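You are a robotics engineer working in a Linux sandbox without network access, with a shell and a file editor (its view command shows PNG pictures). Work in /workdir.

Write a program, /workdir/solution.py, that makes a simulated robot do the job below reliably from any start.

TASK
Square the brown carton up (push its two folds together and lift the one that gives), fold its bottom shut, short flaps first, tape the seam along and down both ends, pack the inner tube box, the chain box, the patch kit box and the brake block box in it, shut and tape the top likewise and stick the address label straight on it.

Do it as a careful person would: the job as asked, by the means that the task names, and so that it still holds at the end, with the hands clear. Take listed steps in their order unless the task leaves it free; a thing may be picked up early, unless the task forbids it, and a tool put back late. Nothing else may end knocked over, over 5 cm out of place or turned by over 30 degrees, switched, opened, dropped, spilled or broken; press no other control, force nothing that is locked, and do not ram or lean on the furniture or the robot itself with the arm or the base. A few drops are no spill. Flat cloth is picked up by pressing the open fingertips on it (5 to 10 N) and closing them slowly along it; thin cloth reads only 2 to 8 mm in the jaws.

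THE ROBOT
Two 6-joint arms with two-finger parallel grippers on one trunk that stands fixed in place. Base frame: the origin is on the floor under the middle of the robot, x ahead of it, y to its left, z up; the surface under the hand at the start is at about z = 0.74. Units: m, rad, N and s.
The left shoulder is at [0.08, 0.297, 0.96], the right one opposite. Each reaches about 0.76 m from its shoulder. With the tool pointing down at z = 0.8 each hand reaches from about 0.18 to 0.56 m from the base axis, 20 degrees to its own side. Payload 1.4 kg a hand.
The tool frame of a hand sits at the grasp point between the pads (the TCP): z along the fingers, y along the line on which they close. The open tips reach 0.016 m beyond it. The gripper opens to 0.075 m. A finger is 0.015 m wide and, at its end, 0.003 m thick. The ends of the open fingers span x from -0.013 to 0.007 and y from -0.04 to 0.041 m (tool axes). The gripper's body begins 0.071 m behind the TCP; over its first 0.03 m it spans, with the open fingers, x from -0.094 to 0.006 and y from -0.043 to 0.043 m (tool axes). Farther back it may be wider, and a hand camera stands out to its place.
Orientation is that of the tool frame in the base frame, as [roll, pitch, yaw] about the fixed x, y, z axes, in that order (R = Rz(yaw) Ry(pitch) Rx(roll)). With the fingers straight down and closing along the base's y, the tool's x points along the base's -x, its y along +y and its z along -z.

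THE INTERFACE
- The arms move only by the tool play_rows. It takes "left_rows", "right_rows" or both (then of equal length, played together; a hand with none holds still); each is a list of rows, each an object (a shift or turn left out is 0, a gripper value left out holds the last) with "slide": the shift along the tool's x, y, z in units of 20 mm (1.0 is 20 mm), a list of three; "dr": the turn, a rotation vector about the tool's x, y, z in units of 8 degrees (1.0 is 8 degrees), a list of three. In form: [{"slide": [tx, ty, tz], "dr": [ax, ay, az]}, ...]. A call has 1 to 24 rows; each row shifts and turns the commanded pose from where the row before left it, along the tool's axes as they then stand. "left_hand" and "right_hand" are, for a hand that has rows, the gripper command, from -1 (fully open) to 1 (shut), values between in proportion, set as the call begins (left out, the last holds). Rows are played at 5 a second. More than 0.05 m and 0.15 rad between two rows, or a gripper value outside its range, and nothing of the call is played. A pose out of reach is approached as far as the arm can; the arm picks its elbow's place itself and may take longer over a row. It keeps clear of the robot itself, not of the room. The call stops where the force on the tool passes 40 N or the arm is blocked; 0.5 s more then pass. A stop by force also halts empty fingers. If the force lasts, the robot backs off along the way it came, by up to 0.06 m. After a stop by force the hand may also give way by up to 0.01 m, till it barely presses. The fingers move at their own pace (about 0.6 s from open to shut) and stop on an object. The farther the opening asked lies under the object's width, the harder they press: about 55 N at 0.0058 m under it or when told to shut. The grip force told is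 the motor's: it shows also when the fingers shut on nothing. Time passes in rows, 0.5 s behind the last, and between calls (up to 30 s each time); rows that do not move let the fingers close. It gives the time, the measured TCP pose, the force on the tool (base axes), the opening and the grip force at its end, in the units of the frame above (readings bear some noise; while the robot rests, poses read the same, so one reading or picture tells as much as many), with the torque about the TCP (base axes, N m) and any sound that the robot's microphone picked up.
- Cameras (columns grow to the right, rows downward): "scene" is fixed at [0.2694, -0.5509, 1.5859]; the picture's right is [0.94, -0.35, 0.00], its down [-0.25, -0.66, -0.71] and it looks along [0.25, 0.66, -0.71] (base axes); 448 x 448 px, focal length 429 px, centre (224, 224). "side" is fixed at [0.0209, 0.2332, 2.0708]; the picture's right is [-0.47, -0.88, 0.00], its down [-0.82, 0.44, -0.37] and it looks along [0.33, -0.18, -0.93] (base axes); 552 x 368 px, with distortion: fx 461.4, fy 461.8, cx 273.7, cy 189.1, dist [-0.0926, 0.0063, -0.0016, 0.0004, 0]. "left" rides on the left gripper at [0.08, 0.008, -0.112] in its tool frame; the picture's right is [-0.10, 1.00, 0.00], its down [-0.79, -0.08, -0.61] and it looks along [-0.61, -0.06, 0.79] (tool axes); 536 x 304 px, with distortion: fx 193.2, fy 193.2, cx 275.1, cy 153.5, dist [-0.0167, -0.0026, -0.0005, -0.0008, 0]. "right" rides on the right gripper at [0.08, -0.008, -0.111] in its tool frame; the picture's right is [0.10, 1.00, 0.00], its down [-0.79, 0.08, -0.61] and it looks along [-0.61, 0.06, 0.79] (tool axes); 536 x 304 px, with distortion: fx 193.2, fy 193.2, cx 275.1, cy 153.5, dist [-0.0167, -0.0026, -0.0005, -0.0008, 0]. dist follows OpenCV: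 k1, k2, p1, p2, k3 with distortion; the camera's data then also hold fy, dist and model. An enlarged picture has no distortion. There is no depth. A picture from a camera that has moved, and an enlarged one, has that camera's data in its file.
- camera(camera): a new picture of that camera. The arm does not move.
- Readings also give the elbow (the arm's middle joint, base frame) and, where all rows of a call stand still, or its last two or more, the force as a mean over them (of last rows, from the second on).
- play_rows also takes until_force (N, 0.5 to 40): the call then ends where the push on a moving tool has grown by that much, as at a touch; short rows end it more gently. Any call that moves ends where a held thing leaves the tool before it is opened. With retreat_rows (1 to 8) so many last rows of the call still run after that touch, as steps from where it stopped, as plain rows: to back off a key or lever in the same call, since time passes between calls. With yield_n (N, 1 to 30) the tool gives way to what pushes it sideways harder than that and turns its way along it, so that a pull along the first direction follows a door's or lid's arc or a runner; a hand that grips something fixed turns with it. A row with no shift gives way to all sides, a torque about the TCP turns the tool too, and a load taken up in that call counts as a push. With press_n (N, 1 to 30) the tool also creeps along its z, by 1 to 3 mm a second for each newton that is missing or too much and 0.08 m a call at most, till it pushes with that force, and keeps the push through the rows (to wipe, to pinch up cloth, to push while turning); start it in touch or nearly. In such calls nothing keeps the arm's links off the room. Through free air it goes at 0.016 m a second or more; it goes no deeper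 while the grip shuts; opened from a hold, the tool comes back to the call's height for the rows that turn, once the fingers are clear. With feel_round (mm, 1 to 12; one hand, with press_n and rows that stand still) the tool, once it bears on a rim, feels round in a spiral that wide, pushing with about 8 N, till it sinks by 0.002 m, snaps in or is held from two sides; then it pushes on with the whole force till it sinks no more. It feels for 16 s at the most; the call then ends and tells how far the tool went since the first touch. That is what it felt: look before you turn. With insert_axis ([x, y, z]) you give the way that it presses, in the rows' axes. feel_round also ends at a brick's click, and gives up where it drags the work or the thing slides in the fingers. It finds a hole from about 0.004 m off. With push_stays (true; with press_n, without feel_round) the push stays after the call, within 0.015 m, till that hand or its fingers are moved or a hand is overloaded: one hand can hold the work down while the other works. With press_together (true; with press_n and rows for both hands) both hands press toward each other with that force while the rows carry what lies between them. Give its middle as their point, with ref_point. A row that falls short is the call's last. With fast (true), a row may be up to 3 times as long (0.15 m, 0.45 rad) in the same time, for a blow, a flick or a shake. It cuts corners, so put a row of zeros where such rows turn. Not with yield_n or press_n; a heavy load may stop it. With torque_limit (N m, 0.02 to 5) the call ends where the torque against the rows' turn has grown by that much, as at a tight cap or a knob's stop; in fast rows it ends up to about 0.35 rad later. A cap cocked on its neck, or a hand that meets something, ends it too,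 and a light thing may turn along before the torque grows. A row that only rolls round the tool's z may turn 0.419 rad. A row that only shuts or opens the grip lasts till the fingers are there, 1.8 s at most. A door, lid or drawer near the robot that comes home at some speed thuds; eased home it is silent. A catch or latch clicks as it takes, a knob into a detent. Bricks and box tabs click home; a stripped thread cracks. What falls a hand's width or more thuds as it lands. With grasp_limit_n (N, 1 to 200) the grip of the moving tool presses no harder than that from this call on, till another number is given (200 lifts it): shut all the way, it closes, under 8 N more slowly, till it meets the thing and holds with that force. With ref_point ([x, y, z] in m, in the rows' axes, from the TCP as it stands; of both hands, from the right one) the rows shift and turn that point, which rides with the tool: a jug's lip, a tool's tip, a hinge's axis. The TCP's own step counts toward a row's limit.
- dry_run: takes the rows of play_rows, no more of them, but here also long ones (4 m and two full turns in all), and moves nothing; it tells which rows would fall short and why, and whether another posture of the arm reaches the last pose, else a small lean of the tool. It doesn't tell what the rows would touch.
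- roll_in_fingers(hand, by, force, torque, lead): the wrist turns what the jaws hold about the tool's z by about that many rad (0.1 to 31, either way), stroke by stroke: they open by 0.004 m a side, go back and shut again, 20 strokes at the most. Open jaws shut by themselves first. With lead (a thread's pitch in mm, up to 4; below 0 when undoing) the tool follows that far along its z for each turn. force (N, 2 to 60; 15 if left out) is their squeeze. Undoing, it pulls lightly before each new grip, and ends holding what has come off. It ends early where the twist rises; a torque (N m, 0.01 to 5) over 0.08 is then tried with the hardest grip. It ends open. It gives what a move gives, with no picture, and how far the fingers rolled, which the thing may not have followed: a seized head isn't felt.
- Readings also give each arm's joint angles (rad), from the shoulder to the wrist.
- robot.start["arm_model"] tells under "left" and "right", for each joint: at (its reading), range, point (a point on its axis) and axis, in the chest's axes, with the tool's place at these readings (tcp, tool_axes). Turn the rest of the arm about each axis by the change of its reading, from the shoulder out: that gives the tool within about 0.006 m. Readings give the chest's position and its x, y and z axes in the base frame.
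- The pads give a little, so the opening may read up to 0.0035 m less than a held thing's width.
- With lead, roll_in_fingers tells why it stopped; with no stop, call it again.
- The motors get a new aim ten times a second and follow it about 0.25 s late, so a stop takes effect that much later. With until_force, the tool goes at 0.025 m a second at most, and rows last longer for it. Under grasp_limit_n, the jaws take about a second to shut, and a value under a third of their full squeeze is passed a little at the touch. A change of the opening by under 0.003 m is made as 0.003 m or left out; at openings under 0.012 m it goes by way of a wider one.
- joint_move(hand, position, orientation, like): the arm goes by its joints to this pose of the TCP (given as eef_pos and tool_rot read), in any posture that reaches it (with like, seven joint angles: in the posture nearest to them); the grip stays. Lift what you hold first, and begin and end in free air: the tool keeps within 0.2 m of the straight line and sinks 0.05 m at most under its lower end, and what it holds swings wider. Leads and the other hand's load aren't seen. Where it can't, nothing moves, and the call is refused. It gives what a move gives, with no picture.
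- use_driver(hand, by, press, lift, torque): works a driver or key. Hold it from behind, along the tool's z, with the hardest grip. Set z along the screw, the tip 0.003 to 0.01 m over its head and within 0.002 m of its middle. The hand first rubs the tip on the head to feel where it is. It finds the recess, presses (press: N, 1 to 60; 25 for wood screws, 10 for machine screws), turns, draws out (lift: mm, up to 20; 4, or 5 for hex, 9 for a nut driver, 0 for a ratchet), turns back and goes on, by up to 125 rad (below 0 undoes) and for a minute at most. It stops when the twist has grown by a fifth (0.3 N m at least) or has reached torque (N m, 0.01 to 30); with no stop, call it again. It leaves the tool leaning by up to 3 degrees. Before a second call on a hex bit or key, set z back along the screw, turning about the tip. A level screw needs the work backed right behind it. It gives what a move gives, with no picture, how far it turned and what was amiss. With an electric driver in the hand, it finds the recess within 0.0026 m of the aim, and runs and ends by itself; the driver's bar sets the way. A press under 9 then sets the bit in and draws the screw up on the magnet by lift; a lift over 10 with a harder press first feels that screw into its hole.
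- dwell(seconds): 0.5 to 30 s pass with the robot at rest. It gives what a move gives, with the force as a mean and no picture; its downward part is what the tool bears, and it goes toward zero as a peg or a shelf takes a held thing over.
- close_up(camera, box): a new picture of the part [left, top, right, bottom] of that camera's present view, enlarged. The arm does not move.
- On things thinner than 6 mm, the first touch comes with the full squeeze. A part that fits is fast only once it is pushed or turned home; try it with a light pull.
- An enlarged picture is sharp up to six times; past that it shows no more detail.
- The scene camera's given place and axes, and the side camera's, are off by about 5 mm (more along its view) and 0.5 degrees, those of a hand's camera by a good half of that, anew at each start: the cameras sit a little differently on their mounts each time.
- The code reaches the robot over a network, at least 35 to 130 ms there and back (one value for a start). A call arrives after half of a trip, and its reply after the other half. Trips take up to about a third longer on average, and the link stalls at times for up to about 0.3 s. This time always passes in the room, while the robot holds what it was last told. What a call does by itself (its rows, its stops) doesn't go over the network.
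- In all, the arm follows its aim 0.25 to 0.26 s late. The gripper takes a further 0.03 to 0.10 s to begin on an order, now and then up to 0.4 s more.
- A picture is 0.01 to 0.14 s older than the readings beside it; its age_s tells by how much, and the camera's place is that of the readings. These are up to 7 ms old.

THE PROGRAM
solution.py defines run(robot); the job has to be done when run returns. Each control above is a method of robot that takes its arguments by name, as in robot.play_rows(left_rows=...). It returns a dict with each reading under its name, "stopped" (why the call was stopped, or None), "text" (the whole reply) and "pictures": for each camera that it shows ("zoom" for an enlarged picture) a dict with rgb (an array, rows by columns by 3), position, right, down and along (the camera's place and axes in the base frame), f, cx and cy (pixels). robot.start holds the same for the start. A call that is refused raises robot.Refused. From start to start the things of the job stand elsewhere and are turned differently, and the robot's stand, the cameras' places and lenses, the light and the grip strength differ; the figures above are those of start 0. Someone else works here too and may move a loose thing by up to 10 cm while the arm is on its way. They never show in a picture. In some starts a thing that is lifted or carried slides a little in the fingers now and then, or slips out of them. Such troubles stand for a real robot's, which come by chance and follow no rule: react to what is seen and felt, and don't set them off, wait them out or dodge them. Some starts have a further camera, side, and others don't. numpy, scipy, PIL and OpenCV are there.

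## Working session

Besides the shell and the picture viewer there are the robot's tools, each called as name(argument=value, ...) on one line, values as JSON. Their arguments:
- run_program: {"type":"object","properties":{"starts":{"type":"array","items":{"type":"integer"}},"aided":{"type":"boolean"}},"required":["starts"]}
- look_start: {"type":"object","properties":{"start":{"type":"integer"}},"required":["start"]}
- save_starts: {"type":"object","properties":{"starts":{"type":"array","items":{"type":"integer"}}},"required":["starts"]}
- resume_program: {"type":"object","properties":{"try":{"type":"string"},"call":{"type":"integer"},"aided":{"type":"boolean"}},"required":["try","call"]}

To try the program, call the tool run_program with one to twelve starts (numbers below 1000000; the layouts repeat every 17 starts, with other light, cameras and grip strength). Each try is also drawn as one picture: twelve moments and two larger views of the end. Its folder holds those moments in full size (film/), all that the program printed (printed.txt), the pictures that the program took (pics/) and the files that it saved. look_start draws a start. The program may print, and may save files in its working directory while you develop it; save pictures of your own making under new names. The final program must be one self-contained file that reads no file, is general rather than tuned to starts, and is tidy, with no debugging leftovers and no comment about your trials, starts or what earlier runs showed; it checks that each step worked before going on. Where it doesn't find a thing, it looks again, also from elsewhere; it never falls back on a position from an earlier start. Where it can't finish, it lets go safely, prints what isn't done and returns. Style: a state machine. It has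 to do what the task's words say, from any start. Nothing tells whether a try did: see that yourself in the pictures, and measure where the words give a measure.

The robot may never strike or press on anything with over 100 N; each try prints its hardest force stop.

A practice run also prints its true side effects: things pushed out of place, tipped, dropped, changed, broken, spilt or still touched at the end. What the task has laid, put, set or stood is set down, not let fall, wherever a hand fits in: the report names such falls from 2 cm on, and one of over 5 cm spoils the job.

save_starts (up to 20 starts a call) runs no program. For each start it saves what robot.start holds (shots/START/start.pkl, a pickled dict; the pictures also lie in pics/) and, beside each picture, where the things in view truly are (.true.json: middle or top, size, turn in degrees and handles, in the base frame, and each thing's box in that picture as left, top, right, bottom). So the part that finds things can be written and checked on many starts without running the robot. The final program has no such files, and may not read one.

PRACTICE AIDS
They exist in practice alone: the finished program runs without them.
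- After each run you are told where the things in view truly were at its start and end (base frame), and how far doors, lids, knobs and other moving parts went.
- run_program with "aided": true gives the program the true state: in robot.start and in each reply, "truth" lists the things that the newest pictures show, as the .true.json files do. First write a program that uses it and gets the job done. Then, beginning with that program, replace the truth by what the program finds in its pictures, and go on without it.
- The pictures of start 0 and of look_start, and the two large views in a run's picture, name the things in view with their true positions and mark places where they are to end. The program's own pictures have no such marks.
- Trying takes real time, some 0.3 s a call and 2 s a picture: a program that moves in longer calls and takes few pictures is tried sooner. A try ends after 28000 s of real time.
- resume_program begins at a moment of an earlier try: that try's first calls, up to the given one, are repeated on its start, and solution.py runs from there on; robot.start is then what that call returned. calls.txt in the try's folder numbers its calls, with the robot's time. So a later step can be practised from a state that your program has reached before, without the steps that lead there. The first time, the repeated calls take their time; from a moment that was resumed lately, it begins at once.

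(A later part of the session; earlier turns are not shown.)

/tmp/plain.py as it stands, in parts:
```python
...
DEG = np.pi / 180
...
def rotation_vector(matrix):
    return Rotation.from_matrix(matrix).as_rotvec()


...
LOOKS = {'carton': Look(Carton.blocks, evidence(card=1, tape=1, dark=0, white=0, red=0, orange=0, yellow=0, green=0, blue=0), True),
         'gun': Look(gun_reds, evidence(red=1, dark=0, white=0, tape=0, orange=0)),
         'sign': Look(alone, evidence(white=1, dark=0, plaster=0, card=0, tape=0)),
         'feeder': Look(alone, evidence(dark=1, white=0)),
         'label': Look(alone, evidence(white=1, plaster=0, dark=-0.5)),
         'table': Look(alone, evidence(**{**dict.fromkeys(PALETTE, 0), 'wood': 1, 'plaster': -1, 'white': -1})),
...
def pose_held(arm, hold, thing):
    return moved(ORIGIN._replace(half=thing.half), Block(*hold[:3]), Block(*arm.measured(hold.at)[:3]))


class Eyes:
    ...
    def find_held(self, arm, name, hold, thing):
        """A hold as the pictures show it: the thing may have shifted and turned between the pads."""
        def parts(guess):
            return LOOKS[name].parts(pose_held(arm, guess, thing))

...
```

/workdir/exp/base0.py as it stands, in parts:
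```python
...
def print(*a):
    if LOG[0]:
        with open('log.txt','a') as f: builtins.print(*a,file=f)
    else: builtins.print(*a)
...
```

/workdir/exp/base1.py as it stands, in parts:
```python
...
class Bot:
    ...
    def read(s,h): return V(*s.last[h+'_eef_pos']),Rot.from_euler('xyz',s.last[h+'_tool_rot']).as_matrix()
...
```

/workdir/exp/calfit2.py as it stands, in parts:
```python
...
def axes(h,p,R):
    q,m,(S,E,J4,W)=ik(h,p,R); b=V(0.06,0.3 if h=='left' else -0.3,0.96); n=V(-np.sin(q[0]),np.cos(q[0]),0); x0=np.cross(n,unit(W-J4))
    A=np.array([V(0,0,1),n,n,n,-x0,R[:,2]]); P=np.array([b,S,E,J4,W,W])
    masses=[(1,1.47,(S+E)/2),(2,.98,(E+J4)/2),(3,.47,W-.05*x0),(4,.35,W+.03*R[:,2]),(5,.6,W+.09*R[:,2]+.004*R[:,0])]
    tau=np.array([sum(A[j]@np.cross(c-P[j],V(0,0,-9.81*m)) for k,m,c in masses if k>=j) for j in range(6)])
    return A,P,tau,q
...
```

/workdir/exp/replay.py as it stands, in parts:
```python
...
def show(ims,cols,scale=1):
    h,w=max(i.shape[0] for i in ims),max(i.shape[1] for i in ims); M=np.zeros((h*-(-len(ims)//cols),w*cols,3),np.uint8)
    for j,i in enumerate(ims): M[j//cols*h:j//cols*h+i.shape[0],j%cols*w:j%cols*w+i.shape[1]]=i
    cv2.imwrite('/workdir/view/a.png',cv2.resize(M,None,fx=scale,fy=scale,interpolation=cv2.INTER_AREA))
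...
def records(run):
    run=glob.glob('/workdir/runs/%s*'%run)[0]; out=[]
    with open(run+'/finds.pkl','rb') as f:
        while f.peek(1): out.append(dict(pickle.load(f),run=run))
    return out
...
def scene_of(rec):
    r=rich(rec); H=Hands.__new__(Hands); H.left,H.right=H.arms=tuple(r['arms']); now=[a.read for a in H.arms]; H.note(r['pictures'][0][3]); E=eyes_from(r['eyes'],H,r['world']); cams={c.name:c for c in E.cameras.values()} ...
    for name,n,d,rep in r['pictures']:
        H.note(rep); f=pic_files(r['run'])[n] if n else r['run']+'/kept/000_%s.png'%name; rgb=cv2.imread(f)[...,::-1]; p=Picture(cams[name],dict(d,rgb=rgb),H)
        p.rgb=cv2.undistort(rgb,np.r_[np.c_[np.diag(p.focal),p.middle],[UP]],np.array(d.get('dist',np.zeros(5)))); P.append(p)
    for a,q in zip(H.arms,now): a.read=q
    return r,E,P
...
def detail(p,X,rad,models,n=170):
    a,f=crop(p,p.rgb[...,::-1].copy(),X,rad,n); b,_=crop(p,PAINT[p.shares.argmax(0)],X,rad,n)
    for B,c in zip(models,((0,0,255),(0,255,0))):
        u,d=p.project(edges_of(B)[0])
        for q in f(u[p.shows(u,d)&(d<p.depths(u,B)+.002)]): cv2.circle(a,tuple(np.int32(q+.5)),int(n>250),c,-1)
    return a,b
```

```bash
cd /workdir; cat src/40_motion.py; grep -n "TAPE_\|def tape_\|FAR_DEPTH\|WALL_RUN" src/35_holds.py
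```

```text
# ---------------------------------------------------------------- motion

def shifted(aim, shift, force=ZERO):
    return aim._replace(point=aim.point + shift, force=force)


def blend(a, b, part):
    """The aim that lies this part of the way from a to b, with b's tool point going straight."""
    start = a.point + a.axes @ (b.at - a.at)
    return Aim(start + (b.point - start) * part, a.axes @ rotation(rotation_vector(a.axes.T @ b.axes) * part),
               b.at, a.force + (b.force - a.force) * part)


class Hands:
    """Turns aims in true coordinates into rows for the robot, and keeps track of the replies."""

    def __init__(self, robot):
        self.robot = robot
        self.left, self.right = self.arms = Arm('left'), Arm('right')
        self.reply = None
        self.note(robot.start)
        for arm in self.arms:
            self.restart(arm)

    def other(self, arm):
        return self.right if arm is self.left else self.left

    def note(self, reply):
        self.reply = reply
        for arm in self.arms:
            axes = Rotation.from_euler('xyz', reply[arm.name + '_tool_rot']).as_matrix()
            arm.read = arm.joints(np.array(reply[arm.name + '_eef_pos']), axes)

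    def width(self, arm):
        return self.reply[arm.name + '_gripper_width']

    @staticmethod
    def restart(arm):
        """Take the measured pose as the commanded one, as the robot does after a stop."""
        arm.sent = arm.wanted = arm.read
        arm.aim = arm.measured()
        arm.lead, arm.trim = np.zeros(6), np.zeros(6)

    def hold_still(self, arm):
        """Command the pose that the arm has come to, since after a fault the last command is not known."""
        with suppress(self.robot.Refused):
            self.note(self.robot.joint_move(hand=arm.name, position=list(self.reply[arm.name + '_eef_pos']),
                                            orientation=list(self.reply[arm.name + '_tool_rot'])))
        self.restart(arm)

    @staticmethod
    def row(arm, aim):
        """The row that takes an arm on to the next aim."""
        wanted = arm.command_for(aim)
        arm.trim = arm.trim * np.exp(-np.abs(wanted + arm.trim - arm.wanted).max() / 0.5)
        wanted = wanted + arm.trim
        arm.lead = np.clip(arm.lead + 5 * (wanted - arm.wanted), -LEAD, LEAD)
        sent = np.clip(wanted + arm.lead, LOWER + 0.01, UPPER - 0.01)
        old, new = arm.chain(arm.sent), arm.chain(sent)
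        arm.aim, arm.wanted, arm.sent = aim, wanted, sent
        return {'slide': ((new.position - old.position) @ old.axes / 0.02).tolist(),
                'dr': (rotation_vector(old.axes.T @ new.axes) / (8 * DEG)).tolist()}

    def move(self, paths, step=0.025, grip=None, rest=0, **options):
        """Take the arms through their aims side by side, at most `step` metres a row."""
        grip = grip or {}
        paths = {arm: path if isinstance(path, list) else [path] for arm, path in paths.items()}
        paths = {**{arm: [arm.aim] for arm in grip}, **paths}
        ways = {arm: [arm.aim] for arm in paths}
        for i in range(max(map(len, paths.values()))):
            goals = {arm: path[min(i, len(path) - 1)] for arm, path in paths.items()}
            count = 1
            for arm, goal in goals.items():
                old = arm.chain(arm.command_for(ways[arm][-1]) if i else arm.sent)
                new = arm.chain(arm.command_for(goal) + (0 if i else arm.trim + arm.lead))
                angle = norm(rotation_vector(old.axes.T @ new.axes))
                count = max(count, int(np.ceil(max(norm(new.position - old.position) / step,
                                                   angle / min(0.085, 7 * step)))))
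            for arm, goal in goals.items():
                ways[arm] += [blend(ways[arm][-1], goal, k / count) for k in range(1, count + 1)]
        ways = {arm: way[1:] + way[-1:] * rest for arm, way in ways.items()}
        for arm, opening in grip.items():
            arm.opening = opening
            options[arm.name + '_hand'] = float(np.clip(1 - 2 * opening / OPEN, -1, 1))
        for first in range(0, max(map(len, ways.values())), 24):
            rows = {arm.name + '_rows': [self.row(arm, aim) for aim in way[first:first + 24]]
                    for arm, way in ways.items()}
            try:
                self.note(self.robot.play_rows(**rows, **options))
                fault = self.reply['stopped'] or ('out of reach' in self.reply['text'] and 'out of reach')
            except self.robot.Refused as refusal:
                fault = refusal
            if fault:
                for arm in self.arms:
                    self.hold_still(arm)
                raise (Slip if 'left the tool' in str(fault) else Trouble)(f'a move was cut short: {fault}')

    def settle(self, *arms, within=0.0015, tries=3):
        """Trim away what friction has left between the aim and the tool, except along its push."""
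        for _ in range(tries):
            unsettled = []
            for arm in arms:
                q = arm.solve(arm.aim)
                levers = arm.levers(q, arm.aim.at)
                error = q - arm.true_joints(arm.read) + SAG * (levers @ arm.aim.force + arm.load_torque(q))
                if arm.aim.force.any():
                    along = levers @ arm.aim.force
                    error -= along / STIFFNESS * (along @ error) / (along @ (along / STIFFNESS))
                if norm(error @ levers) > within or np.abs(error).max() > 10 * within:
                    arm.trim = arm.trim + 0.8 * np.clip(error, -0.04, 0.04)
                    unsettled.append(arm)
            if not unsettled:
                return
            self.move({arm: arm.aim for arm in unsettled})

    def grip(self, arm, opening, force=200):
        """Open or shut the jaws where they are, and give the width that they come to."""
        self.move({}, grip={arm: opening}, rest=3 if force == 200 else 7, grasp_limit_n=force)
        return self.width(arm)

    def feel_table(self, aims):
        """Set shut fingertips on the table; give, for each hand, by how much its height reads too great."""
        def lowest(aim):
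            return (aim.point + (TIP_CORNERS - aim.at) @ aim.axes.T)[:, 2].min() - TABLE

        aims = {arm: shifted(aim, -lowest(aim) * UP) for arm, aim in aims.items()}
        self.move({arm: [shifted(aim, 0.006 * UP), shifted(aim, -0.003 * UP, -3 * UP), shifted(aim, -0.002 * UP, -UP)]
                   for arm, aim in aims.items()}, step=0.008)
        return {arm: lowest(arm.measured()) for arm in aims}

    def feel_ahead(self, arm, direction, reach, step):
        """Creep along a direction until the tool stays two steps behind its aim; give how far it got."""
        start = arm.aim
        for way in np.arange(2 * step, reach + step / 2, step):
            self.move({arm: shifted(start, way * direction)})
            reached = (arm.measured(start.at).point - start.point) @ direction
            if way - reached > 2 * step:
                break
        return reached

    def draw_back(self, arm, point, blocks):
        """Ease a hand that is close to something back along its fingers, and away from a point."""
        if clearance(*arm.spheres(arm.true_joints(arm.read)), blocks) < 0.015:
            here = arm.measured(arm.aim.at)
            away = 0.015 * unit(here.point - point) + 0.01 * UP - 0.035 * here.axes[:, 2] * (len(arm.cargo) == 0)
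            self.move({arm: [here, shifted(here, away)]}, step=0.01)

    def spheres_of_other(self, arm):
        other = self.other(arm)
        return sweep_of(other, other.true_joints(other.read), other.sent)

    def travel(self, arm, goal, blocks, opening=None, rest=0):
        """Take one arm through free air to an aim; the jaws narrow before it sets out, or widen when it is there."""
        if opening is not None and opening < arm.opening:
            self.grip(arm, opening)
        q, path = arm.solve(arm.aim), []
        if room_of(arm, arm.solve(goal), arm.command_for(goal), [], self.spheres_of_other(arm)) < -0.008:
            raise Trouble(f'the {arm.name} arm would run into the robot')
        for stop in find_route(arm, q, arm.solve(goal), blocks, self.spheres_of_other(arm)):
            count = int(np.ceil(np.abs(stop - q).max() / 0.17 + 1e-9))
            path += [arm.aim_of(q + (stop - q) * k / count) for k in range(1, count + 1)]
            q = stop
        if norm(arm.command_for(goal) - arm.command_for(arm.aim)) > 1e-4:
            self.move({arm: path[:-1] + [goal]}, step=0.04, rest=rest)
        if opening is not None and opening > arm.opening:
            self.grip(arm, opening)


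296:WALL_RUN, WALL_DEPTH = LENGTH / 2 + BOARD + ROLLER_RADIUS, 0.045
297:FAR_DEPTH = 0.06    # the tape ends up to two centimetres behind the roller
298:TAPE_BEFORE = (-WALL_RUN - 0.02, -WALL_DEPTH, 79, 0, 0)
299:TAPE_UP = [(-WALL_RUN, -WALL_DEPTH, 79, 0, 0), (-WALL_RUN, -WALL_DEPTH, 79, 4, 0), (-WALL_RUN, -0.02, 79, 4, 0)]
300:TAPE_CLIMB = [(-WALL_RUN + 0.8 * rise, rise - 0.003, 79, 2.5, 0) for rise in np.arange(0, 0.035, 0.006)]
301:TAPE_OVER = [(-0.108, ROLLER_RADIUS, 79, 1.5, -4), (-0.015, ROLLER_RADIUS, 92, 1, -4.5)]
302:TAPE_OFF = [(WALL_RUN + 0.012, -0.05, 42, 0, 0), (WALL_RUN + 0.045, -0.02, 56, 0, 0), (WALL_RUN + 0.05, 0.045, 60, 0, 0)]
305:def tape_along(slope):
309:def tape_round(slope, beyond=0.008):
311:            (WALL_RUN + beyond, 0.003, slope, 0, 0), (WALL_RUN + beyond, -0.015, slope, 0, 0)]
314:def tape_down(slope):
315:    return [(WALL_RUN, -0.015, slope, -4, 0), (WALL_RUN, -FAR_DEPTH, slope + 6, -4, -0.5),
316:            (WALL_RUN, -FAR_DEPTH, slope + 6, 0, 0)]
331:        start = way_cost(loaded, [roller_aim(hold, lid, *place) for place in [TAPE_BEFORE] + TAPE_UP + TAPE_CLIMB[:4] + TAPE_OVER], blocks)
333:            way = [roller_aim(hold, lid, *place) for place in tape_along(slope) + tape_round(slope) + tape_down(slope) + TAPE_OFF]
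```

```bash
cd /workdir; cat exp/replay.py exp/ev.py exp/see.py exp/rec.py; cat tools/job.sh
```

```text
import sys,time,pickle,glob,json,os
exec(''.join(open(f).read() for f in sorted(glob.glob('/workdir/src/*.py'))+['/workdir/exp/dev.py']))
def draw(p,blocks,reach=None,creased=True,rgb=None,k=1):
    im=np.uint8(np.dstack([np.clip(p.image*60+128,0,255)]*3)) if rgb is None else rgb[...,::-1].copy(); im=cv2.resize(im,None,fx=k,fy=k)
    pts=edges_of(blocks)[0]; u,d=p.project(pts); ok=p.shows(u,d)&(d<p.depths(u,blocks)+.002)
    cv=cv2.resize(np.uint8(p.arms.reshape(int(np.ceil(p.size[0]/4)),-1).T<2),im.shape[1::-1],interpolation=0); im[...,0]=np.where(cv,150,im[...,0])
    for a in u[ok]: cv2.circle(im,tuple(np.int32((a+.5)*k)),1,(0,0,255),-1)
    if reach:
        for a in p.match(blocks,reach,creased).pixels: cv2.circle(im,tuple(np.int32((a+.5)*k)),0,(0,255,0),-1)
    return im
def show(ims,cols,scale=1):
    h,w=max(i.shape[0] for i in ims),max(i.shape[1] for i in ims); M=np.zeros((h*-(-len(ims)//cols),w*cols,3),np.uint8)
    for j,i in enumerate(ims): M[j//cols*h:j//cols*h+i.shape[0],j%cols*w:j%cols*w+i.shape[1]]=i
    cv2.imwrite('/workdir/view/a.png',cv2.resize(M,None,fx=scale,fy=scale,interpolation=cv2.INTER_AREA))
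class Rb: pass
def load_survey(path):
    R,T,T0=pickle.load(open(path,'rb')); r=Rb(); r.start={**R[0][2],'pictures':{n:d for n,d,_ in R[:3]}}; H=Hands(r); W=World(); E=Eyes(H,W); cams={c.name:c for c in E.cameras.values()}; P=[]
    for n,d,rep in R: H.note(rep); P.append(Picture(cams[n],d,H)); P[-1].rgb=cv2.undistort(d['rgb'],np.r_[np.c_[np.diag(P[-1].focal),P[-1].middle],[UP]],np.array(d.get('dist',np.zeros(5))))
    E.learn_tints(P); return E,P,T
exec(open('/workdir/exp/aid.py').read())
def records(run):
    run=glob.glob('/workdir/runs/%s*'%run)[0]; out=[]
    with open(run+'/finds.pkl','rb') as f:
        while f.peek(1): out.append(dict(pickle.load(f),run=run))
    return out
@lru_cache(None)
def pic_files(run):
    F=sorted((f for f in glob.glob(run+'/kept/*.png') if '/000_' not in f),key=lambda f:int(os.path.basename(f).split('_')[0])); N=[int(l.split()[0]) for l in open(run+'/calls.txt') if 'camera' in l or 'close_up' in l]
    return dict(zip(N[::-1],F[::-1]))
def scene_of(rec):
    r=rich(rec); H=Hands.__new__(Hands); H.left,H.right=H.arms=tuple(r['arms']); now=[a.read for a in H.arms]; H.note(r['pictures'][0][3]); E=eyes_from(r['eyes'],H,r['world']); cams={c.name:c for c in E.cameras.values()}; P=[]
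    for name,n,d,rep in r['pictures']:
        H.note(rep); f=pic_files(r['run'])[n] if n else r['run']+'/kept/000_%s.png'%name; rgb=cv2.imread(f)[...,::-1]; p=Picture(cams[name],dict(d,rgb=rgb),H)
        p.rgb=cv2.undistort(rgb,np.r_[np.c_[np.diag(p.focal),p.middle],[UP]],np.array(d.get('dist',np.zeros(5)))); P.append(p)
    for a,q in zip(H.arms,now): a.read=q
    return r,E,P
PAINT=np.uint8([(90,150,200),(60,80,100),(170,170,170),(255,255,255),(0,0,0),(255,80,0),(0,200,0),(0,255,255),(0,0,255),(200,0,200),(0,128,255)])
def crop(p,im,X,rad,n=170):
    u,d=p.project(X); h=rad*p.focal[0]/d; k=n/2/h; return cv2.warpAffine(im,np.array([[k,0,n/2-k*u[0]],[0,k,n/2-k*u[1]]]),(n,n),flags=cv2.INTER_LINEAR),lambda q:(q-u)*k+n/2
def detail(p,X,rad,models,n=170):
    a,f=crop(p,p.rgb[...,::-1].copy(),X,rad,n); b,_=crop(p,PAINT[p.shares.argmax(0)],X,rad,n)
    for B,c in zip(models,((0,0,255),(0,255,0))):
        u,d=p.project(edges_of(B)[0])
        for q in f(u[p.shows(u,d)&(d<p.depths(u,B)+.002)]): cv2.circle(a,tuple(np.int32(q+.5)),int(n>250),c,-1)
    return a,b
"re-run recorded sightings: ev.py run [name] [from-to]"
exec(open('/workdir/exp/replay.py').read())
lo,hi=map(int,(sys.argv[3] if len(sys.argv)>3 else '0-9999').split('-'))
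for rec in records(sys.argv[1]):
    if rec['kind']!='sight' or rec['who']=='take_in' or len(sys.argv)>2 and sys.argv[2] not in rec['name'] or not lo<=rec['n']<=hi: continue
    r,E,P=scene_of(rec); s=E.sight(r['name'],r['guesses'],P,*r['args']); t=true_thing(r['truth'],r['name'],r['guesses'][0]); txt,size=errors(r['name'],s.thing,t) if t else ('',0)
    if size>float(os.environ.get('MIN',-1)) or not s.trusted(): print(r['n'],r['who'],r['name'],'%.2f/%.2f'%s[1:],txt,'<<<' if size>8 else '')
exec(open('/workdir/exp/replay.py').read())
A=[];B=[]
for rec in records(sys.argv[1]):
    if rec['n'] not in eval(sys.argv[2]) or rec['kind']!='sight' or len(sys.argv)>5 and sys.argv[5] not in rec['name']: continue
    r,E,P=scene_of(rec); s=E.sight(r['name'],r['guesses'],P,*r['args']); t=true_thing(r['truth'],r['name'],r['guesses'][0]); L=LOOKS[r['name']]
    print(r['n'],s[1:],t and errors(r['name'],s.thing,t))
    for p in P:
        a,b=detail(p,(t or s.thing).centre,float(sys.argv[3]),[L.parts(s.thing)],int(sys.argv[4])); A.append(a);B.append(b)
show(A+B,len(A))
RECS=[]
_pinit=Picture.__init__
def _rec(s,camera,data,hands):
    _pinit(s,camera,data,hands); s.raw=(camera.name,data,{k:v for k,v in hands.reply.items() if k not in('pictures','truth','arm_model')}); RECS.append(s.raw)
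Picture.__init__=_rec
#!/bin/bash
# tools/job.sh "python args of drive" [more files]
cd /workdir; A="$1"; shift; cat src/*.py exp/dev.py exp/why.py exp/aid.py exp/drive.py > solution.py; echo "def run(robot): drive(robot,$A)" >> solution.py; cat /dev/null "$@" >> solution.py; python3 -m py_compile solution.py
```

```bash
cd /workdir; cat tools/f.sh; grep -n "held\|HELD" runs/107_start10*/log.txt | cut -c1-200 | head -70
```

```text
f () 
{ 
    awk -v a=$2 -v b=$3 '{ if (match($0,/#[0-9]+/)) n=substr($0,RSTART+1,RLENGTH-1)+0; if(n>=a&&n<=b) print }' runs/$1/log.txt | sed -E 's/ [TB][0-9]=(8[7-9]|90)\b//g' | grep -v "^PRINT" | cut -c1-${4:-150}
}
runs/107_start104/log.txt:7:#61 held gun slid [ 1.  0. -2.] [ 0.1 -0.   0. ] +2 -3 +1 yaw-0.5 tilt-0.5 | +4 -2 -1 yaw-0.5 tilt-0.4 |
runs/107_start104/log.txt:38:#220 held gun slid [ 4.  4. -3.] [ 0.3 -0.1  1. ] -3 +1 +1 yaw+0.1 tilt-0.8 | +2 +1 -2 yaw+1.1 tilt-0.6 |
runs/107_start104/log.txt:60:#305 held gun slid [ 4.  1. -2.] [ 0.1  0.4 -0.1] +0 -2 +1 yaw+0.8 tilt+0.4 | +4 -0 -0 yaw+0.6 tilt+0.8 |
runs/107_start104/log.txt:80:#437 held gun slid [-0. -0.  2.] [-0.3 -0.2 -2.3] +2 -3 +2 yaw-3.3 tilt-0.7 | +1 -0 +0 yaw-4.6 tilt-0.9 |
runs/107_start104/log.txt:100:#471 held gun slid [ 1. -0. -1.] [0.1 1.3 0.4] +5 -2 +4 yaw-1.2 tilt-0.2 | +4 -3 +1 yaw-0.8 tilt+1.1 |
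runs/107_start104/log.txt:116:#549 held inner tube box slid [-7.  5. -4.] [-0.2  0.1 -0.1] +9 -9 +6 yaw+1.5 tilt-0.9 | +5 -5 -1 yaw+1.4 tilt-0.7 |
runs/107_start104/log.txt:123:#594 held chain box slid [ 3.  0. -2.] [-0.1  0.1  0.3] -0 -4 +3 yaw-1.0 tilt+0.1 | +1 -2 +1 yaw-0.8 tilt+0.0 |
runs/107_start104/log.txt:129:#628 held chain box slid [-1.  1.  0.] [-0.  -0.2 -0. ] +2 +0 -2 yaw+0.1 tilt-0.6 | +2 -1 -1 yaw+0.1 tilt-0.6 |
runs/107_start104/log.txt:144:#675 held gun slid [ 3. -2. -2.] [ 0.2  1.1 -1.3] +1 -3 +2 yaw+1.1 tilt-0.1 | +4 -1 +2 yaw-0.2 tilt+0.3 |
runs/107_start104/log.txt:150:#714 held chain box slid [-1. -2.  2.] [-0.2  0.3 -0.1] +5 +3 -2 yaw-0.2 tilt-0.7 | +2 +1 -1 yaw-0.4 tilt-0.6 |
runs/107_start104/log.txt:157:#756 held patch kit box slid [-0. -2. -4.] [-0.2  0.6 -0.1] -1 -1 +2 yaw+0.2 tilt-1.3 | +1 -3 -2 yaw+0.0 tilt-1.7 |
runs/107_start104/log.txt:163:#792 held brake block box slid [-2. -1.  1.] [ 0.  -0.2  0.1] +3 +1 -1 yaw-0.8 tilt-0.4 | +2 -0 +1 yaw-0.7 tilt-0.4 |
runs/107_start104/log.txt:169:#834 held brake block box slid [3. 0. 1.] [-0.   0.3 -0.2] +0 +0 -5 yaw+0.6 tilt+0.3 | +0 +2 -3 yaw+0.5 tilt+0.5 |
runs/107_start104/log.txt:187:#954 held gun slid [-3. -0.  3.] [-0.  -1.3 -1.8] +2 +1 +3 yaw-8.4 tilt-1.6 | -2 +3 -1 yaw-17.2 tilt-2.9 |
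runs/107_start104/log.txt:207:#987 held gun slid [-0.  1. -0.] [ 0.1  0.  -0. ] +5 -3 +6 yaw-0.5 tilt-2.1 | +5 -2 +5 yaw-0.5 tilt-2.1 |
runs/107_start104/log.txt:216:#1028 held gun slid [ 2.  2. -4.] [ 0.3 -0.2 -1. ] -0 +3 +4 yaw+1.0 tilt-0.8 | +2 -1 -1 yaw+0.1 tilt-0.9 |
runs/107_start106/log.txt:8:#59 held gun slid [1. 1. 4.] [0.1 1.1 1.8] +6 -0 +1 yaw+0.6 tilt-0.7 | +7 +1 +7 yaw+2.4 tilt+0.1 |
runs/107_start106/log.txt:40:#282 held gun slid [-3.  0.  2.] [-0.1 -0.1 -1.5] +7 -3 +6 yaw-11.4 tilt-2.0 | +5 -2 +2 yaw-12.4 tilt-2.2 |
runs/107_start106/log.txt:61:#313 held gun slid [ 0. -1.  3.] [ 0.2 -1.   3.7] +8 -2 +3 yaw+0.1 tilt-0.3 | +6 +0 +8 yaw+3.8 tilt-0.2 |
runs/107_start106/log.txt:79:#401 held inner tube box slid [ 1. -1.  1.] [ 0.1 -0.1  0.2] -0 +0 -1 yaw+0.1 tilt+0.5 | -1 +2 +0 yaw+0.4 tilt+0.4 |
runs/107_start106/log.txt:85:#438 held inner tube box slid [-1. -0. -2.] [0.1 0.9 0.2] +2 -2 +2 yaw-0.6 tilt+0.2 | +2 -2 -0 yaw-0.3 tilt+1.1 |
runs/107_start106/log.txt:95:#491 held chain box slid [-0.  1.  3.] [ 0.1 -0.   0.1] -3 +1 +9 yaw-0.1 tilt-10.8 | -5 +0 +10 yaw+0.0 tilt-10.8 |
runs/107_start106/log.txt:101:#527 held chain box slid [ 0. -1. -1.] [ 0.1 -0.7  0.2] +4 -1 +1 yaw+1.4 tilt-0.9 | +3 -0 -0 yaw+1.6 tilt-0.3 |
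runs/107_start106/log.txt:108:#569 held patch kit box slid [ 4. -1. -8.] [0.1 0.6 0.1] +0 +4 +4 yaw+0.5 tilt-1.5 | +1 -4 -0 yaw+0.6 tilt-1.9 |
runs/107_start106/log.txt:115:#614 held brake block box slid [ 3.  2. -6.] [ 0.   0.1 -0.1] +3 -0 +2 yaw+1.9 tilt-0.2 | -1 -4 -2 yaw+1.8 tilt-0.3 |
runs/107_start106/log.txt:121:#650 held brake block box slid [ 1.  0. -2.] [-0.1 -0.2 -0.1] +3 -1 -1 yaw+0.4 tilt+0.4 | +4 +0 -2 yaw+0.3 tilt+0.3 |
runs/107_start106/log.txt:139:#764 held gun slid [-7.  2. 18.] [-0.2 -0.5 -2.9] +5 -1 +7 yaw-11.3 tilt-1.8 | -13 +2 -1 yaw-14.4 tilt-2.3 |
runs/107_start106/log.txt:151:#794 held gun slid [ 1. -0. -6.] [ 0.5 -0.9  3.8] +12 -2 +19 yaw-1.5 tilt-0.2 | +8 +1 +15 yaw+2.3 tilt-0.9 |
runs/107_start106/log.txt:199:#1025 held gun slid [-5. -0. 17.] [-0.3 -0.1 -2.7] +5 -3 +6 yaw-13.0 tilt-2.0 | -12 +1 -1 yaw-14.0 tilt-2.1 |
runs/107_start106/log.txt:214:#1058 held gun slid [-1. -0. -4.] [ 0.7 -0.9  4.3] +10 -3 +18 yaw-1.6 tilt-0.4 | +8 +2 +14 yaw+2.7 tilt-0.5 |
runs/107_start106/log.txt:246:#1218 held gun slid [1. 1. 8.] [ 0.   6.2 -2.2] +7 -1 +6 yaw-12.1 tilt-2.1 | +5 -1 +5 yaw+24.5 tilt+4.0 |
runs/107_start106/log.txt:252:#1225 held gun slid [-2. -0. -2.] [ 0.4 -5.   3.5] +5 -5 +3 yaw+0.8 tilt-4.2 | +5 -2 +6 yaw+4.3 tilt-0.3 |
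runs/107_start106/log.txt:259:#1281 held gun slid [2. 1. 9.] [ 0.1  5.7 -1.7] +6 -1 +5 yaw-11.9 tilt-2.8 | +3 -1 +5 yaw+19.9 tilt+2.8 |
runs/107_start106/log.txt:265:#1288 held gun slid [-3. -1. -3.] [ 0.4 -4.5  3.6] +5 -4 +5 yaw+0.1 tilt-3.2 | +5 -1 +7 yaw+3.8 tilt-0.1 |
runs/107_start106/log.txt:299:#1473 held gun slid [-5.  1.  1.] [ 0.1 -0.2 -0.7] +7 +1 +6 yaw-9.8 tilt-2.2 | +6 -0 +2 yaw-10.6 tilt-2.4 |
runs/107_start106/log.txt:316:#1503 held gun slid [-0. -0.  4.] [ 0.1 -1.4  3. ] +10 -3 +2 yaw+1.0 tilt-0.8 | +8 +0 +8 yaw+4.0 tilt-1.7 |
runs/107_start106/log.txt:375:#1778 held gun slid [-4.  1.  4.] [ 0.1 -0.8 -2.4] +5 -2 +6 yaw-12.6 tilt-1.9 | -0 -1 +1 yaw-17.7 tilt-2.7 |
runs/107_start106/log.txt:395:#1812 held gun slid [ 1. -1.  1.] [0.4 0.1 4. ] +9 -2 +7 yaw-0.6 tilt-0.8 | +6 +1 +8 yaw+3.4 tilt-0.7 |
runs/107_start106/log.txt:407:#1868 held gun slid [5. 2. 4.] [0.6 1.3 0.3] -1 -0 +1 yaw+1.9 tilt-1.4 | +4 +1 +8 yaw+2.3 tilt-1.1 |
runs/107_start107/log.txt:10:#58 held gun slid [3. 1. 1.] [0.2 2.6 0.8] +2 -3 +2 yaw-0.4 tilt-0.3 | +5 -2 +7 yaw+0.4 tilt+1.4 |
runs/107_start107/log.txt:43:#278 held gun slid [-5.  1.  6.] [-1.  -0.6 -0.3] +2 +5 +5 yaw-7.9 tilt-1.7 | -4 +4 -1 yaw-11.2 tilt-2.1 |
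runs/107_start107/log.txt:87:#324 held gun slid [ 3.  0. -4.] [ 0.1  1.9 -0.3] +9 -2 +7 yaw+0.2 tilt-1.6 | +5 -3 +2 yaw-0.1 tilt+0.2 |
runs/107_start107/log.txt:109:#423 held inner tube box slid [ 5. -1. -1.] [-0.1 -0.5 -0.3] -1 +2 +0 yaw-0.2 tilt-0.8 | -0 -3 +2 yaw-0.5 tilt-0.2 |
runs/107_start107/log.txt:115:#458 held chain box slid [ 3.  1. -2.] [ 0.  -0.1  0. ] -2 +2 +1 yaw+0.5 tilt-0.9 | -3 -1 +0 yaw+0.6 tilt-0.8 |
runs/107_start107/log.txt:121:#500 held chain box slid [-2. -4. -2.] [ 0.  -0.3 -0.3] +4 +3 +1 yaw+0.6 tilt+0.7 | +1 +3 -1 yaw+0.3 tilt+0.3 |
runs/107_start107/log.txt:128:#541 held patch kit box slid [ 7. -2. -3.] [ 0.  -0.4  0. ] -3 +4 +2 yaw-0.6 tilt-0.8 | -2 -4 +4 yaw-0.5 tilt-0.7 |
runs/107_start107/log.txt:134:#584 held brake block box slid [-0. -4. -1.] [-0.1  0.2  0.1] +2 -2 +3 yaw-0.3 tilt-1.3 | -2 -0 +3 yaw-0.2 tilt-1.2 |
runs/107_start107/log.txt:140:#623 held brake block box slid [ 1. -1. -3.] [-0.   0.2  0. ] +0 +3 -1 yaw+0.6 tilt+0.3 | +0 +5 -3 yaw+0.6 tilt+0.5 |
runs/107_start107/log.txt:158:#735 held gun slid [1. 1. 7.] [ 0.1  2.7 -1.8] +2 +2 +4 yaw-7.0 tilt-1.4 | -2 +4 +4 yaw+8.9 tilt+1.2 |
runs/107_start107/log.txt:176:#769 held gun slid [-2.  1. -1.] [ 0.1 -0.4  0.5] +3 -5 +5 yaw-0.6 tilt+0.7 | +4 -4 +4 yaw-0.1 tilt+0.5 |
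runs/107_start107/log.txt:186:#815 held gun slid [-1. -2.  3.] [-0.3 -2.2  1.1] -0 +0 +0 yaw+1.4 tilt+0.4 | -2 +4 -0 yaw+2.4 tilt+2.0 |
```

```bash
cd /workdir; cat exp/aid.py exp/drive.py | cut -c1-260
```

```text
# ---- dev: mock eyes, and logging of the real ones against the truth
import json,os,sys
HYBRID=False; RECS=[]
TRUE_NAME={'gun':'red tape gun','label':'address label','feeder':'label feeder','sign':'carton leaflet'}
def mock_eyes():
    def survey(s):
        H,W=s.hands,s.world; n=int(os.environ.get('LAY',14)); L=json.load(open('/workdir/exp/layouts.json'))[str(n%17)]; rg=s.rg=np.random.default_rng(n); T=W.things
        for a in H.arms:
            a.offset=rg.normal(0,1,6)*vec(.8,.5,.6,3,1.6,3)*DEG; q=a.joints(vec(.4,.2*a.side,.85),DOWN); a.shift=ZERO; a.shift=a.chain(q).position-a.chain(q+a.offset).position; H.restart(a)
        x,y,u=L['carton']; c=Carton(ZERO,turn(UP,u+90)@np.array([[0,0,1.],[1,0,0],[0,1,0]]),2).resting(); s.surveyed=T['carton']=c.changed(c.centre+vec(x,y,TABLE)-flat_frame(c).centre)
        T['gun']=Block(vec(*L['gun'][:2],.769),turn(UP,L['gun'][2]),GUN_HALF)
        for n,b in zip(SLOTS,L['boxes']): T[n]=Block(vec(*b[:2],TABLE+SLOTS[n].half[2]),turn(UP,b[2]),SLOTS[n].half)
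        T['label']=Block(vec(*L['label'][:2],.815),turn(UP,L['label'][2]+90),LABEL_HALF); T['feeder']=moved(Block(vec(0.026, 0, -0.039),LEVEL,FEEDER_HALF),ORIGIN,T['label'])
        W.table_edge=L['edge']; a,b,m=L['sign']; A=turn(UP,-np.arcsin((a-b)/.42)/DEG)@turn(LEFT,35)
        T['sign']=Block(vec((a+b)/2,m,TABLE)+.16*A[:,2],A,SIGN_HALF); W.walls=[Block(vec(.4,y+.61,1),LEVEL,vec(1,.1,1),.03),Block(vec(.4,y-.79,1),LEVEL,vec(1,.1,1))]
        for a in H.arms: H.travel(a,a.raised(),W.everything())
    def find(s,name,*e):
        s.world.things[name]=t=e[0] if e else s.world.things[name]; who=sys._getframe(1).f_code.co_name
        if who=='approach' and s.rg.random()<float(os.environ.get('PUSH',0)) and name not in('label','gun') and sys._getframe(2).f_code.co_name not in('pinch','tape'):
            for _ in range(50):
                u=nudged(t,np.r_[heading(s.rg.uniform(0,360))*s.rg.uniform(.04,.1),0,0,s.rg.uniform(-30,30)])
                if s.world.has_room_for(u) if name=='carton' else u.centre[0]>s.world.table_edge+.05 and clearance(corners_of(u),0,s.world.all_but(name))>.01:
                    s.world.things[name]=t=u; log('   pushed',name,u.centre,round(bearing(u.axes[:,0])),sys._getframe(2).f_code.co_name); break
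        return t
    Eyes.survey=survey; Eyes.find=find; Eyes.find_held=lambda s,arm,name,hold,thing:hold; Eyes.shoot=Eyes.close_up=lambda *a:None; Eyes.glance=lambda *a:[]
    Eyes.sight=lambda s,name,g,*a:Sighting(g[0],1*(name!='label'),0); Eyes.tape_shows=lambda *a:True
    def width(H,a):
        f=sys._getframe(1)
        while f and f.f_code.co_name not in('take_gun','pinch','take_box','let_go'): f=f.f_back
        n=f and f.f_code.co_name
        return {'take_gun':.022,'pinch':.0026}.get(n) or (2*f.f_locals['half'][1] if n=='take_box' else .04 if len(a.cargo) else a.opening)
    Hands.width=width
def true_thing(T,name,old):
    t=_true_thing(T,name,old); return t and nudged(t,np.r_[COMMON,0,0,0]) if name!='carton' else t and t.changed(t.centre+COMMON)
COMMON=np.zeros(3)
def _true_thing(T,name,old):
    if name=='carton': return true_carton(T,old) if any('brown carton' in k for k in T) else None
    t=T.get(TRUE_NAME.get(name,name))
    return t and old._replace(centre=vec(*t['centre']),axes=turn(UP,t['yaw']+90*(name=='label')))
def errors(name,a,b):
    "text and size of the error of a against the true b"
    per={'gun':360,'feeder':90}.get(name,180); d=(a.centre-b.centre)*1e3; u=wrap(bearing(a.axes[:,0])-bearing(b.axes[:,0]),per); txt='%+.0f %+.0f %+.0f yaw%+.1f'%(*d,u); size=norm(d)+abs(u)*1.5
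    if name=='carton':
        f=[(k,a.flaps[k]-b.flaps[k]) for k in a.flaps]; txt+=' th%+.0f '%(a.corner-b.corner)+' '.join('%s%d%+.0f'%('TB'[k[1]<0],k[0],e) for k,e in f if abs(e)>2.5)
        size=max(size,2*abs(a.corner-b.corner),*[abs(e)*(.3 if b.flaps[k]>80 and k[0] in SHORT_SIDES else 1) for k,e in f])
    return txt,size
def watch_eyes():
    pinit,sight,held=Picture.__init__,Eyes.sight,Eyes.find_held
    def _pinit(s,camera,data,hands):
        pinit(s,camera,data,hands); s.raw=(camera.name,hands.robot.n,{k:v for k,v in data.items() if k!='rgb'},{k:v for k,v in hands.reply.items() if k.endswith(('eef_pos','tool_rot','gripper_width'))})
    def record(s,kind,name,pictures,**more):
        RECS.append(plain(dict(kind=kind,name=name,n=s.hands.robot.n,pictures=[p.raw for p in pictures],world=s.world,truth=dict(s.hands.robot.now),eyes=eyes_state(s),arms=[copy(a) for a in s.hands.arms],**more)))
        with open('finds.pkl','ab') as f: pickle.dump(RECS.pop(),f)
    def _sight(s,name,guesses,pictures,*a):
        t=time.process_time(); r=sight(s,name,guesses,pictures,*a); who=[f.name for f in traceback.extract_stack()[:-1] if f.name not in('find','approach','seek')][-1]
        if name=='sign' and s.hands.robot.now: COMMON[:2]=(s.world.carton.centre-true_carton(s.hands.robot.now,s.world.carton).centre)[:2]; log('common',COMMON*1e3,'edge %.3f wall %.3f'%(s.world.table_edge,s.world.walls[1].centre[1]-.1),*[(a.offset/DEG).round(
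        record(s,'sight',name,pictures,guesses=list(guesses),args=a,who=who); true=true_thing(s.hands.robot.now,name,guesses[0]); txt,size=errors(name,r.thing,true) if true else ('',0)
        if who!='take_in' or name!='sign' and(size>8 or not r.trusted()): log('#%d %s %s'%(s.hands.robot.n,who,name),cstr(true or r.thing) if name=='carton' else '%s %.0f'%(r.thing.centre,bearing(r.thing.axes[:,0])),'| off %.0f'%(1e3*apart(guesses[0],r.thing))
        if HYBRID and true and (size>20 or not r.trusted()) and name not in('sign','label','feeder'): return Sighting(true,1,0)
        return r
    def _held(s,arm,name,hold,thing):
        glance=s.glance; P=[]; s.glance=lambda *a:P.extend(glance(*a)) or P
        try: new=held(s,arm,name,hold,thing)
        finally: del s.glance
        record(s,'held',name,P,arm=arm.name,hold=hold,thing=thing); t=s.hands.robot.now.get(TRUE_NAME.get(name,name)); a,b=(pose_held(arm,h,thing) for h in(hold,new))
        log('#%d held %s slid %s %s'%(s.hands.robot.n,name,((new.point-hold.point)@hold.axes*1e3).round(),(rotation_vector(hold.axes.T@new.axes)/DEG).round(1)),*(['%s tilt%+.1f |'%(errors(name,p,true_thing(s.hands.robot.now,name,p))[0],np.arccos(min(1,p.axes[2
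        return hold if HYBRID and t and norm(a.centre-t['centre'])<norm(b.centre-t['centre'])-.002 else new
    gains=Eyes.tape_gains
    def _gains(s,p):
        g=gains(s,p); log('   gains #%d'%s.hands.robot.n,p.camera.name,g.round(2)); record(s,'tape','carton',[p]); return g
    Eyes.tape_gains=_gains
    Picture.__init__=_pinit; Eyes.sight=_sight; Eyes.find_held=_held
def eyes_state(E): return dict(cams={c.name:(c.mount,c.error,c.tint) for c in E.cameras.values()},first=E.first[None].raw,common=COMMON.copy(),surveyed=E.surveyed)
def eyes_from(d,H,W):
    COMMON[:]=d.get('common',vec(-.006,.003,0)); E=Eyes.__new__(Eyes); E.hands,E.world,E.surveyed,E.cameras=H,W,d['surveyed'],{}
    for arm in(None,)+H.arms:
        c=E.cameras[arm]=Camera.__new__(Camera); c.arm=arm; c.name=arm.name if arm else 'scene'; c.mount,c.error,c.tint=d['cams'][c.name]
    data=d['first'][2]; E.first={None:Picture(E.cameras[None],dict(data,rgb=np.zeros((round(2*data['cy']),round(2*data['cx']),3),np.uint8)),H)}
    return E


def save_job(J,state):
    if MOCK: return
    r=J.hands.robot; J.hands.robot=None; keep={k:v for k,v in J.__dict__.items() if k not in('rises','hands','left','right','world','eyes')}; keep['held']={a.name:h for a,h in J.held.items()}
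    pickle.dump(plain(dict(n=r.n,truth=r.truth,state=state,H=J.hands,W=J.world,E=eyes_state(J.eyes),J=keep)),open('state%d.pkl'%r.n,'wb')); J.hands.robot=r
def make_job(robot,path=None):
    mock_eyes() if MOCK else watch_eyes()
    if not path: return Job(Spy(robot)),'survey'
    d=load_state(path); J=Job.__new__(Job); J.__dict__.update({'rises':cycle(FOLD_RISES),'seam':None,'passes':Counter(),**d['J']}); J.hands,J.world=d['H'],d['W']; J.left,J.right=J.hands.arms; J.held={getattr(J,a):h for a,h in J.held.items()}
    J.hands.robot=r=Spy(robot,d['n']); r.truth={**d['truth'],**r.truth}; J.eyes=eyes_from(d['E'],J.hands,J.world); J.eyes.rg=np.random.default_rng(0)
    if d['state']=='tape' and not J.seam: J.seam=J.left.aim
    return J,d['state']
def drive(robot,path=None,until=None,count=199,state=None,hybrid=False,troubles=6,trace=False):
    global HYBRID; HYBRID=hybrid
    J,st=make_job(robot,path); state=getattr(J,state or st); visits=Counter(); left=[troubles]; roll=Job.roll; feel=Hands.feel_ahead
    if trace: trace_moves(J,trace)
    def _roll(s,places,*a):
        r=roll(s,places,*a)
        if MOCK: return vec(places[-1][0]+.012*(places[-1][3]==2.5),0,places[-1][1])
        log('   roll #%d'%s.hands.robot.n,np.round(places[-1],3),(r*1e3).round()); return r
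    def _feel(s,*a):
        if MOCK: return .016
        r=feel(s,*a); log('   felt %.1f'%(r*1e3)); return r
    Job.roll=_roll; Hands.feel_ahead=_feel; init=Trouble.__init__
    def _print(text):
        log('PRINT',text); MOCK or builtins.print(text[:150]); e=sys.exc_info()[1]
        if not isinstance(e,Trouble): return
        log('TROUBLE',e,'#%d'%J.hands.robot.n,[f.name+':%d'%f.lineno for f in traceback.extract_tb(e.__traceback__)[1:]]); left[0]-=1
        if 'posture' in str(e): log(*[w[:200] for w in WHY[-2:]],sep='\n')
        elif not MOCK: log(*[astr(J.hands,a) for a in J.hands.arms],sep='\n')
    globals()['print']=_print
    while state and count and left[0]>=0:
        key=state,len(J.taped),len(J.unpacked); visits[key]+=1
        if visits[key]>TRIES: state=J.finish
        log('=== #%d %s t=%.0f cpu=%.0f'%(J.hands.robot.n,state.__name__,J.hands.reply['time_s'],time.process_time()),cstr(J.world.carton) if MOCK and J.world.things else ''); count-=1; WHY.clear()
        try: state=J.attempt(state)
        except Exception:
            log(traceback.format_exc()); raise
        save_job(J,state and state.__name__)
        if state and state.__name__==until: break
    log('=== end #%d'%J.hands.robot.n)
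    return J

def trace_moves(J,name):
    move=Hands.move
    def _move(H,paths,step=.025,grip=None,rest=0,**o):
        if sys._getframe(1).f_code.co_name in('travel','settle','grip') or not paths: return move(H,paths,step,grip,rest,**o)
        paths={a:p if isinstance(p,list) else [p] for a,p in paths.items()}
        for i in range(max(map(len,paths.values()))):
            move(H,{a:p[min(i,len(p)-1)] for a,p in paths.items()},step,grip,rest,**o); J.eyes.close_up(J.world.carton.centre,.25); c=true_thing(H.robot.now,'carton',J.world.carton)
            log(' >%d'%H.robot.n,cstr(c),'tilt %.1f'%(c.axes[2,0]/DEG),'' if c.upper_end() else flat_frame(c).centre[:2],*['\n        '+astr(H,a) for a in paths if a.aim.force.any()])
    Hands.move=_move
```

```bash
cd /workdir; cat > exp/seeheld.py <<'EOF'
"seeheld.py run:n,n run:n rad px"
exec(open('/workdir/exp/replay.py').read())
A=[]
for spec in sys.argv[3:]:
    run,ns=spec.split(':'); ns=eval(ns+',')
    for rec in records(run):
        if rec['n'] not in ns or rec['kind']!='held': continue
        r,E,P=scene_of(rec); arm=getattr(E.hands,r['arm']); E.glance=lambda *a:P
        new=E.find_held(arm,r['name'],r['hold'],r['thing']); L=LOOKS[r['name']]
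        a,b=(pose_held(arm,h,r['thing']) for h in (r['hold'],new))
        print(run,r['n'],[p.camera.name for p in P],((new.point-r['hold'].point)@r['hold'].axes*1e3).round(),(rotation_vector(r['hold'].axes.T@new.axes)/DEG).round(1))
        row=[detail(p,a.centre,float(sys.argv[1]),[L.parts(a),L.parts(b)],int(sys.argv[2]))[0] for p in P]
        A+=row+[row[0]*0]*(3-len(row))
show(A,3)
EOF
OMP_NUM_THREADS=1 python3 exp/seeheld.py 0.17 420 107_start106:764,1218 107_start107:735
```

```text
107_start106 764 ['scene', 'left', 'right'] [-7.  2. 18.] [-0.2 -0.5 -2.9]
107_start106 1218 ['scene', 'left', 'right'] [1. 1. 8.] [ 0.   6.2 -2.2]
107_start107 735 ['scene', 'left', 'right'] [1. 1. 7.] [ 0.1  2.7 -1.8]
```

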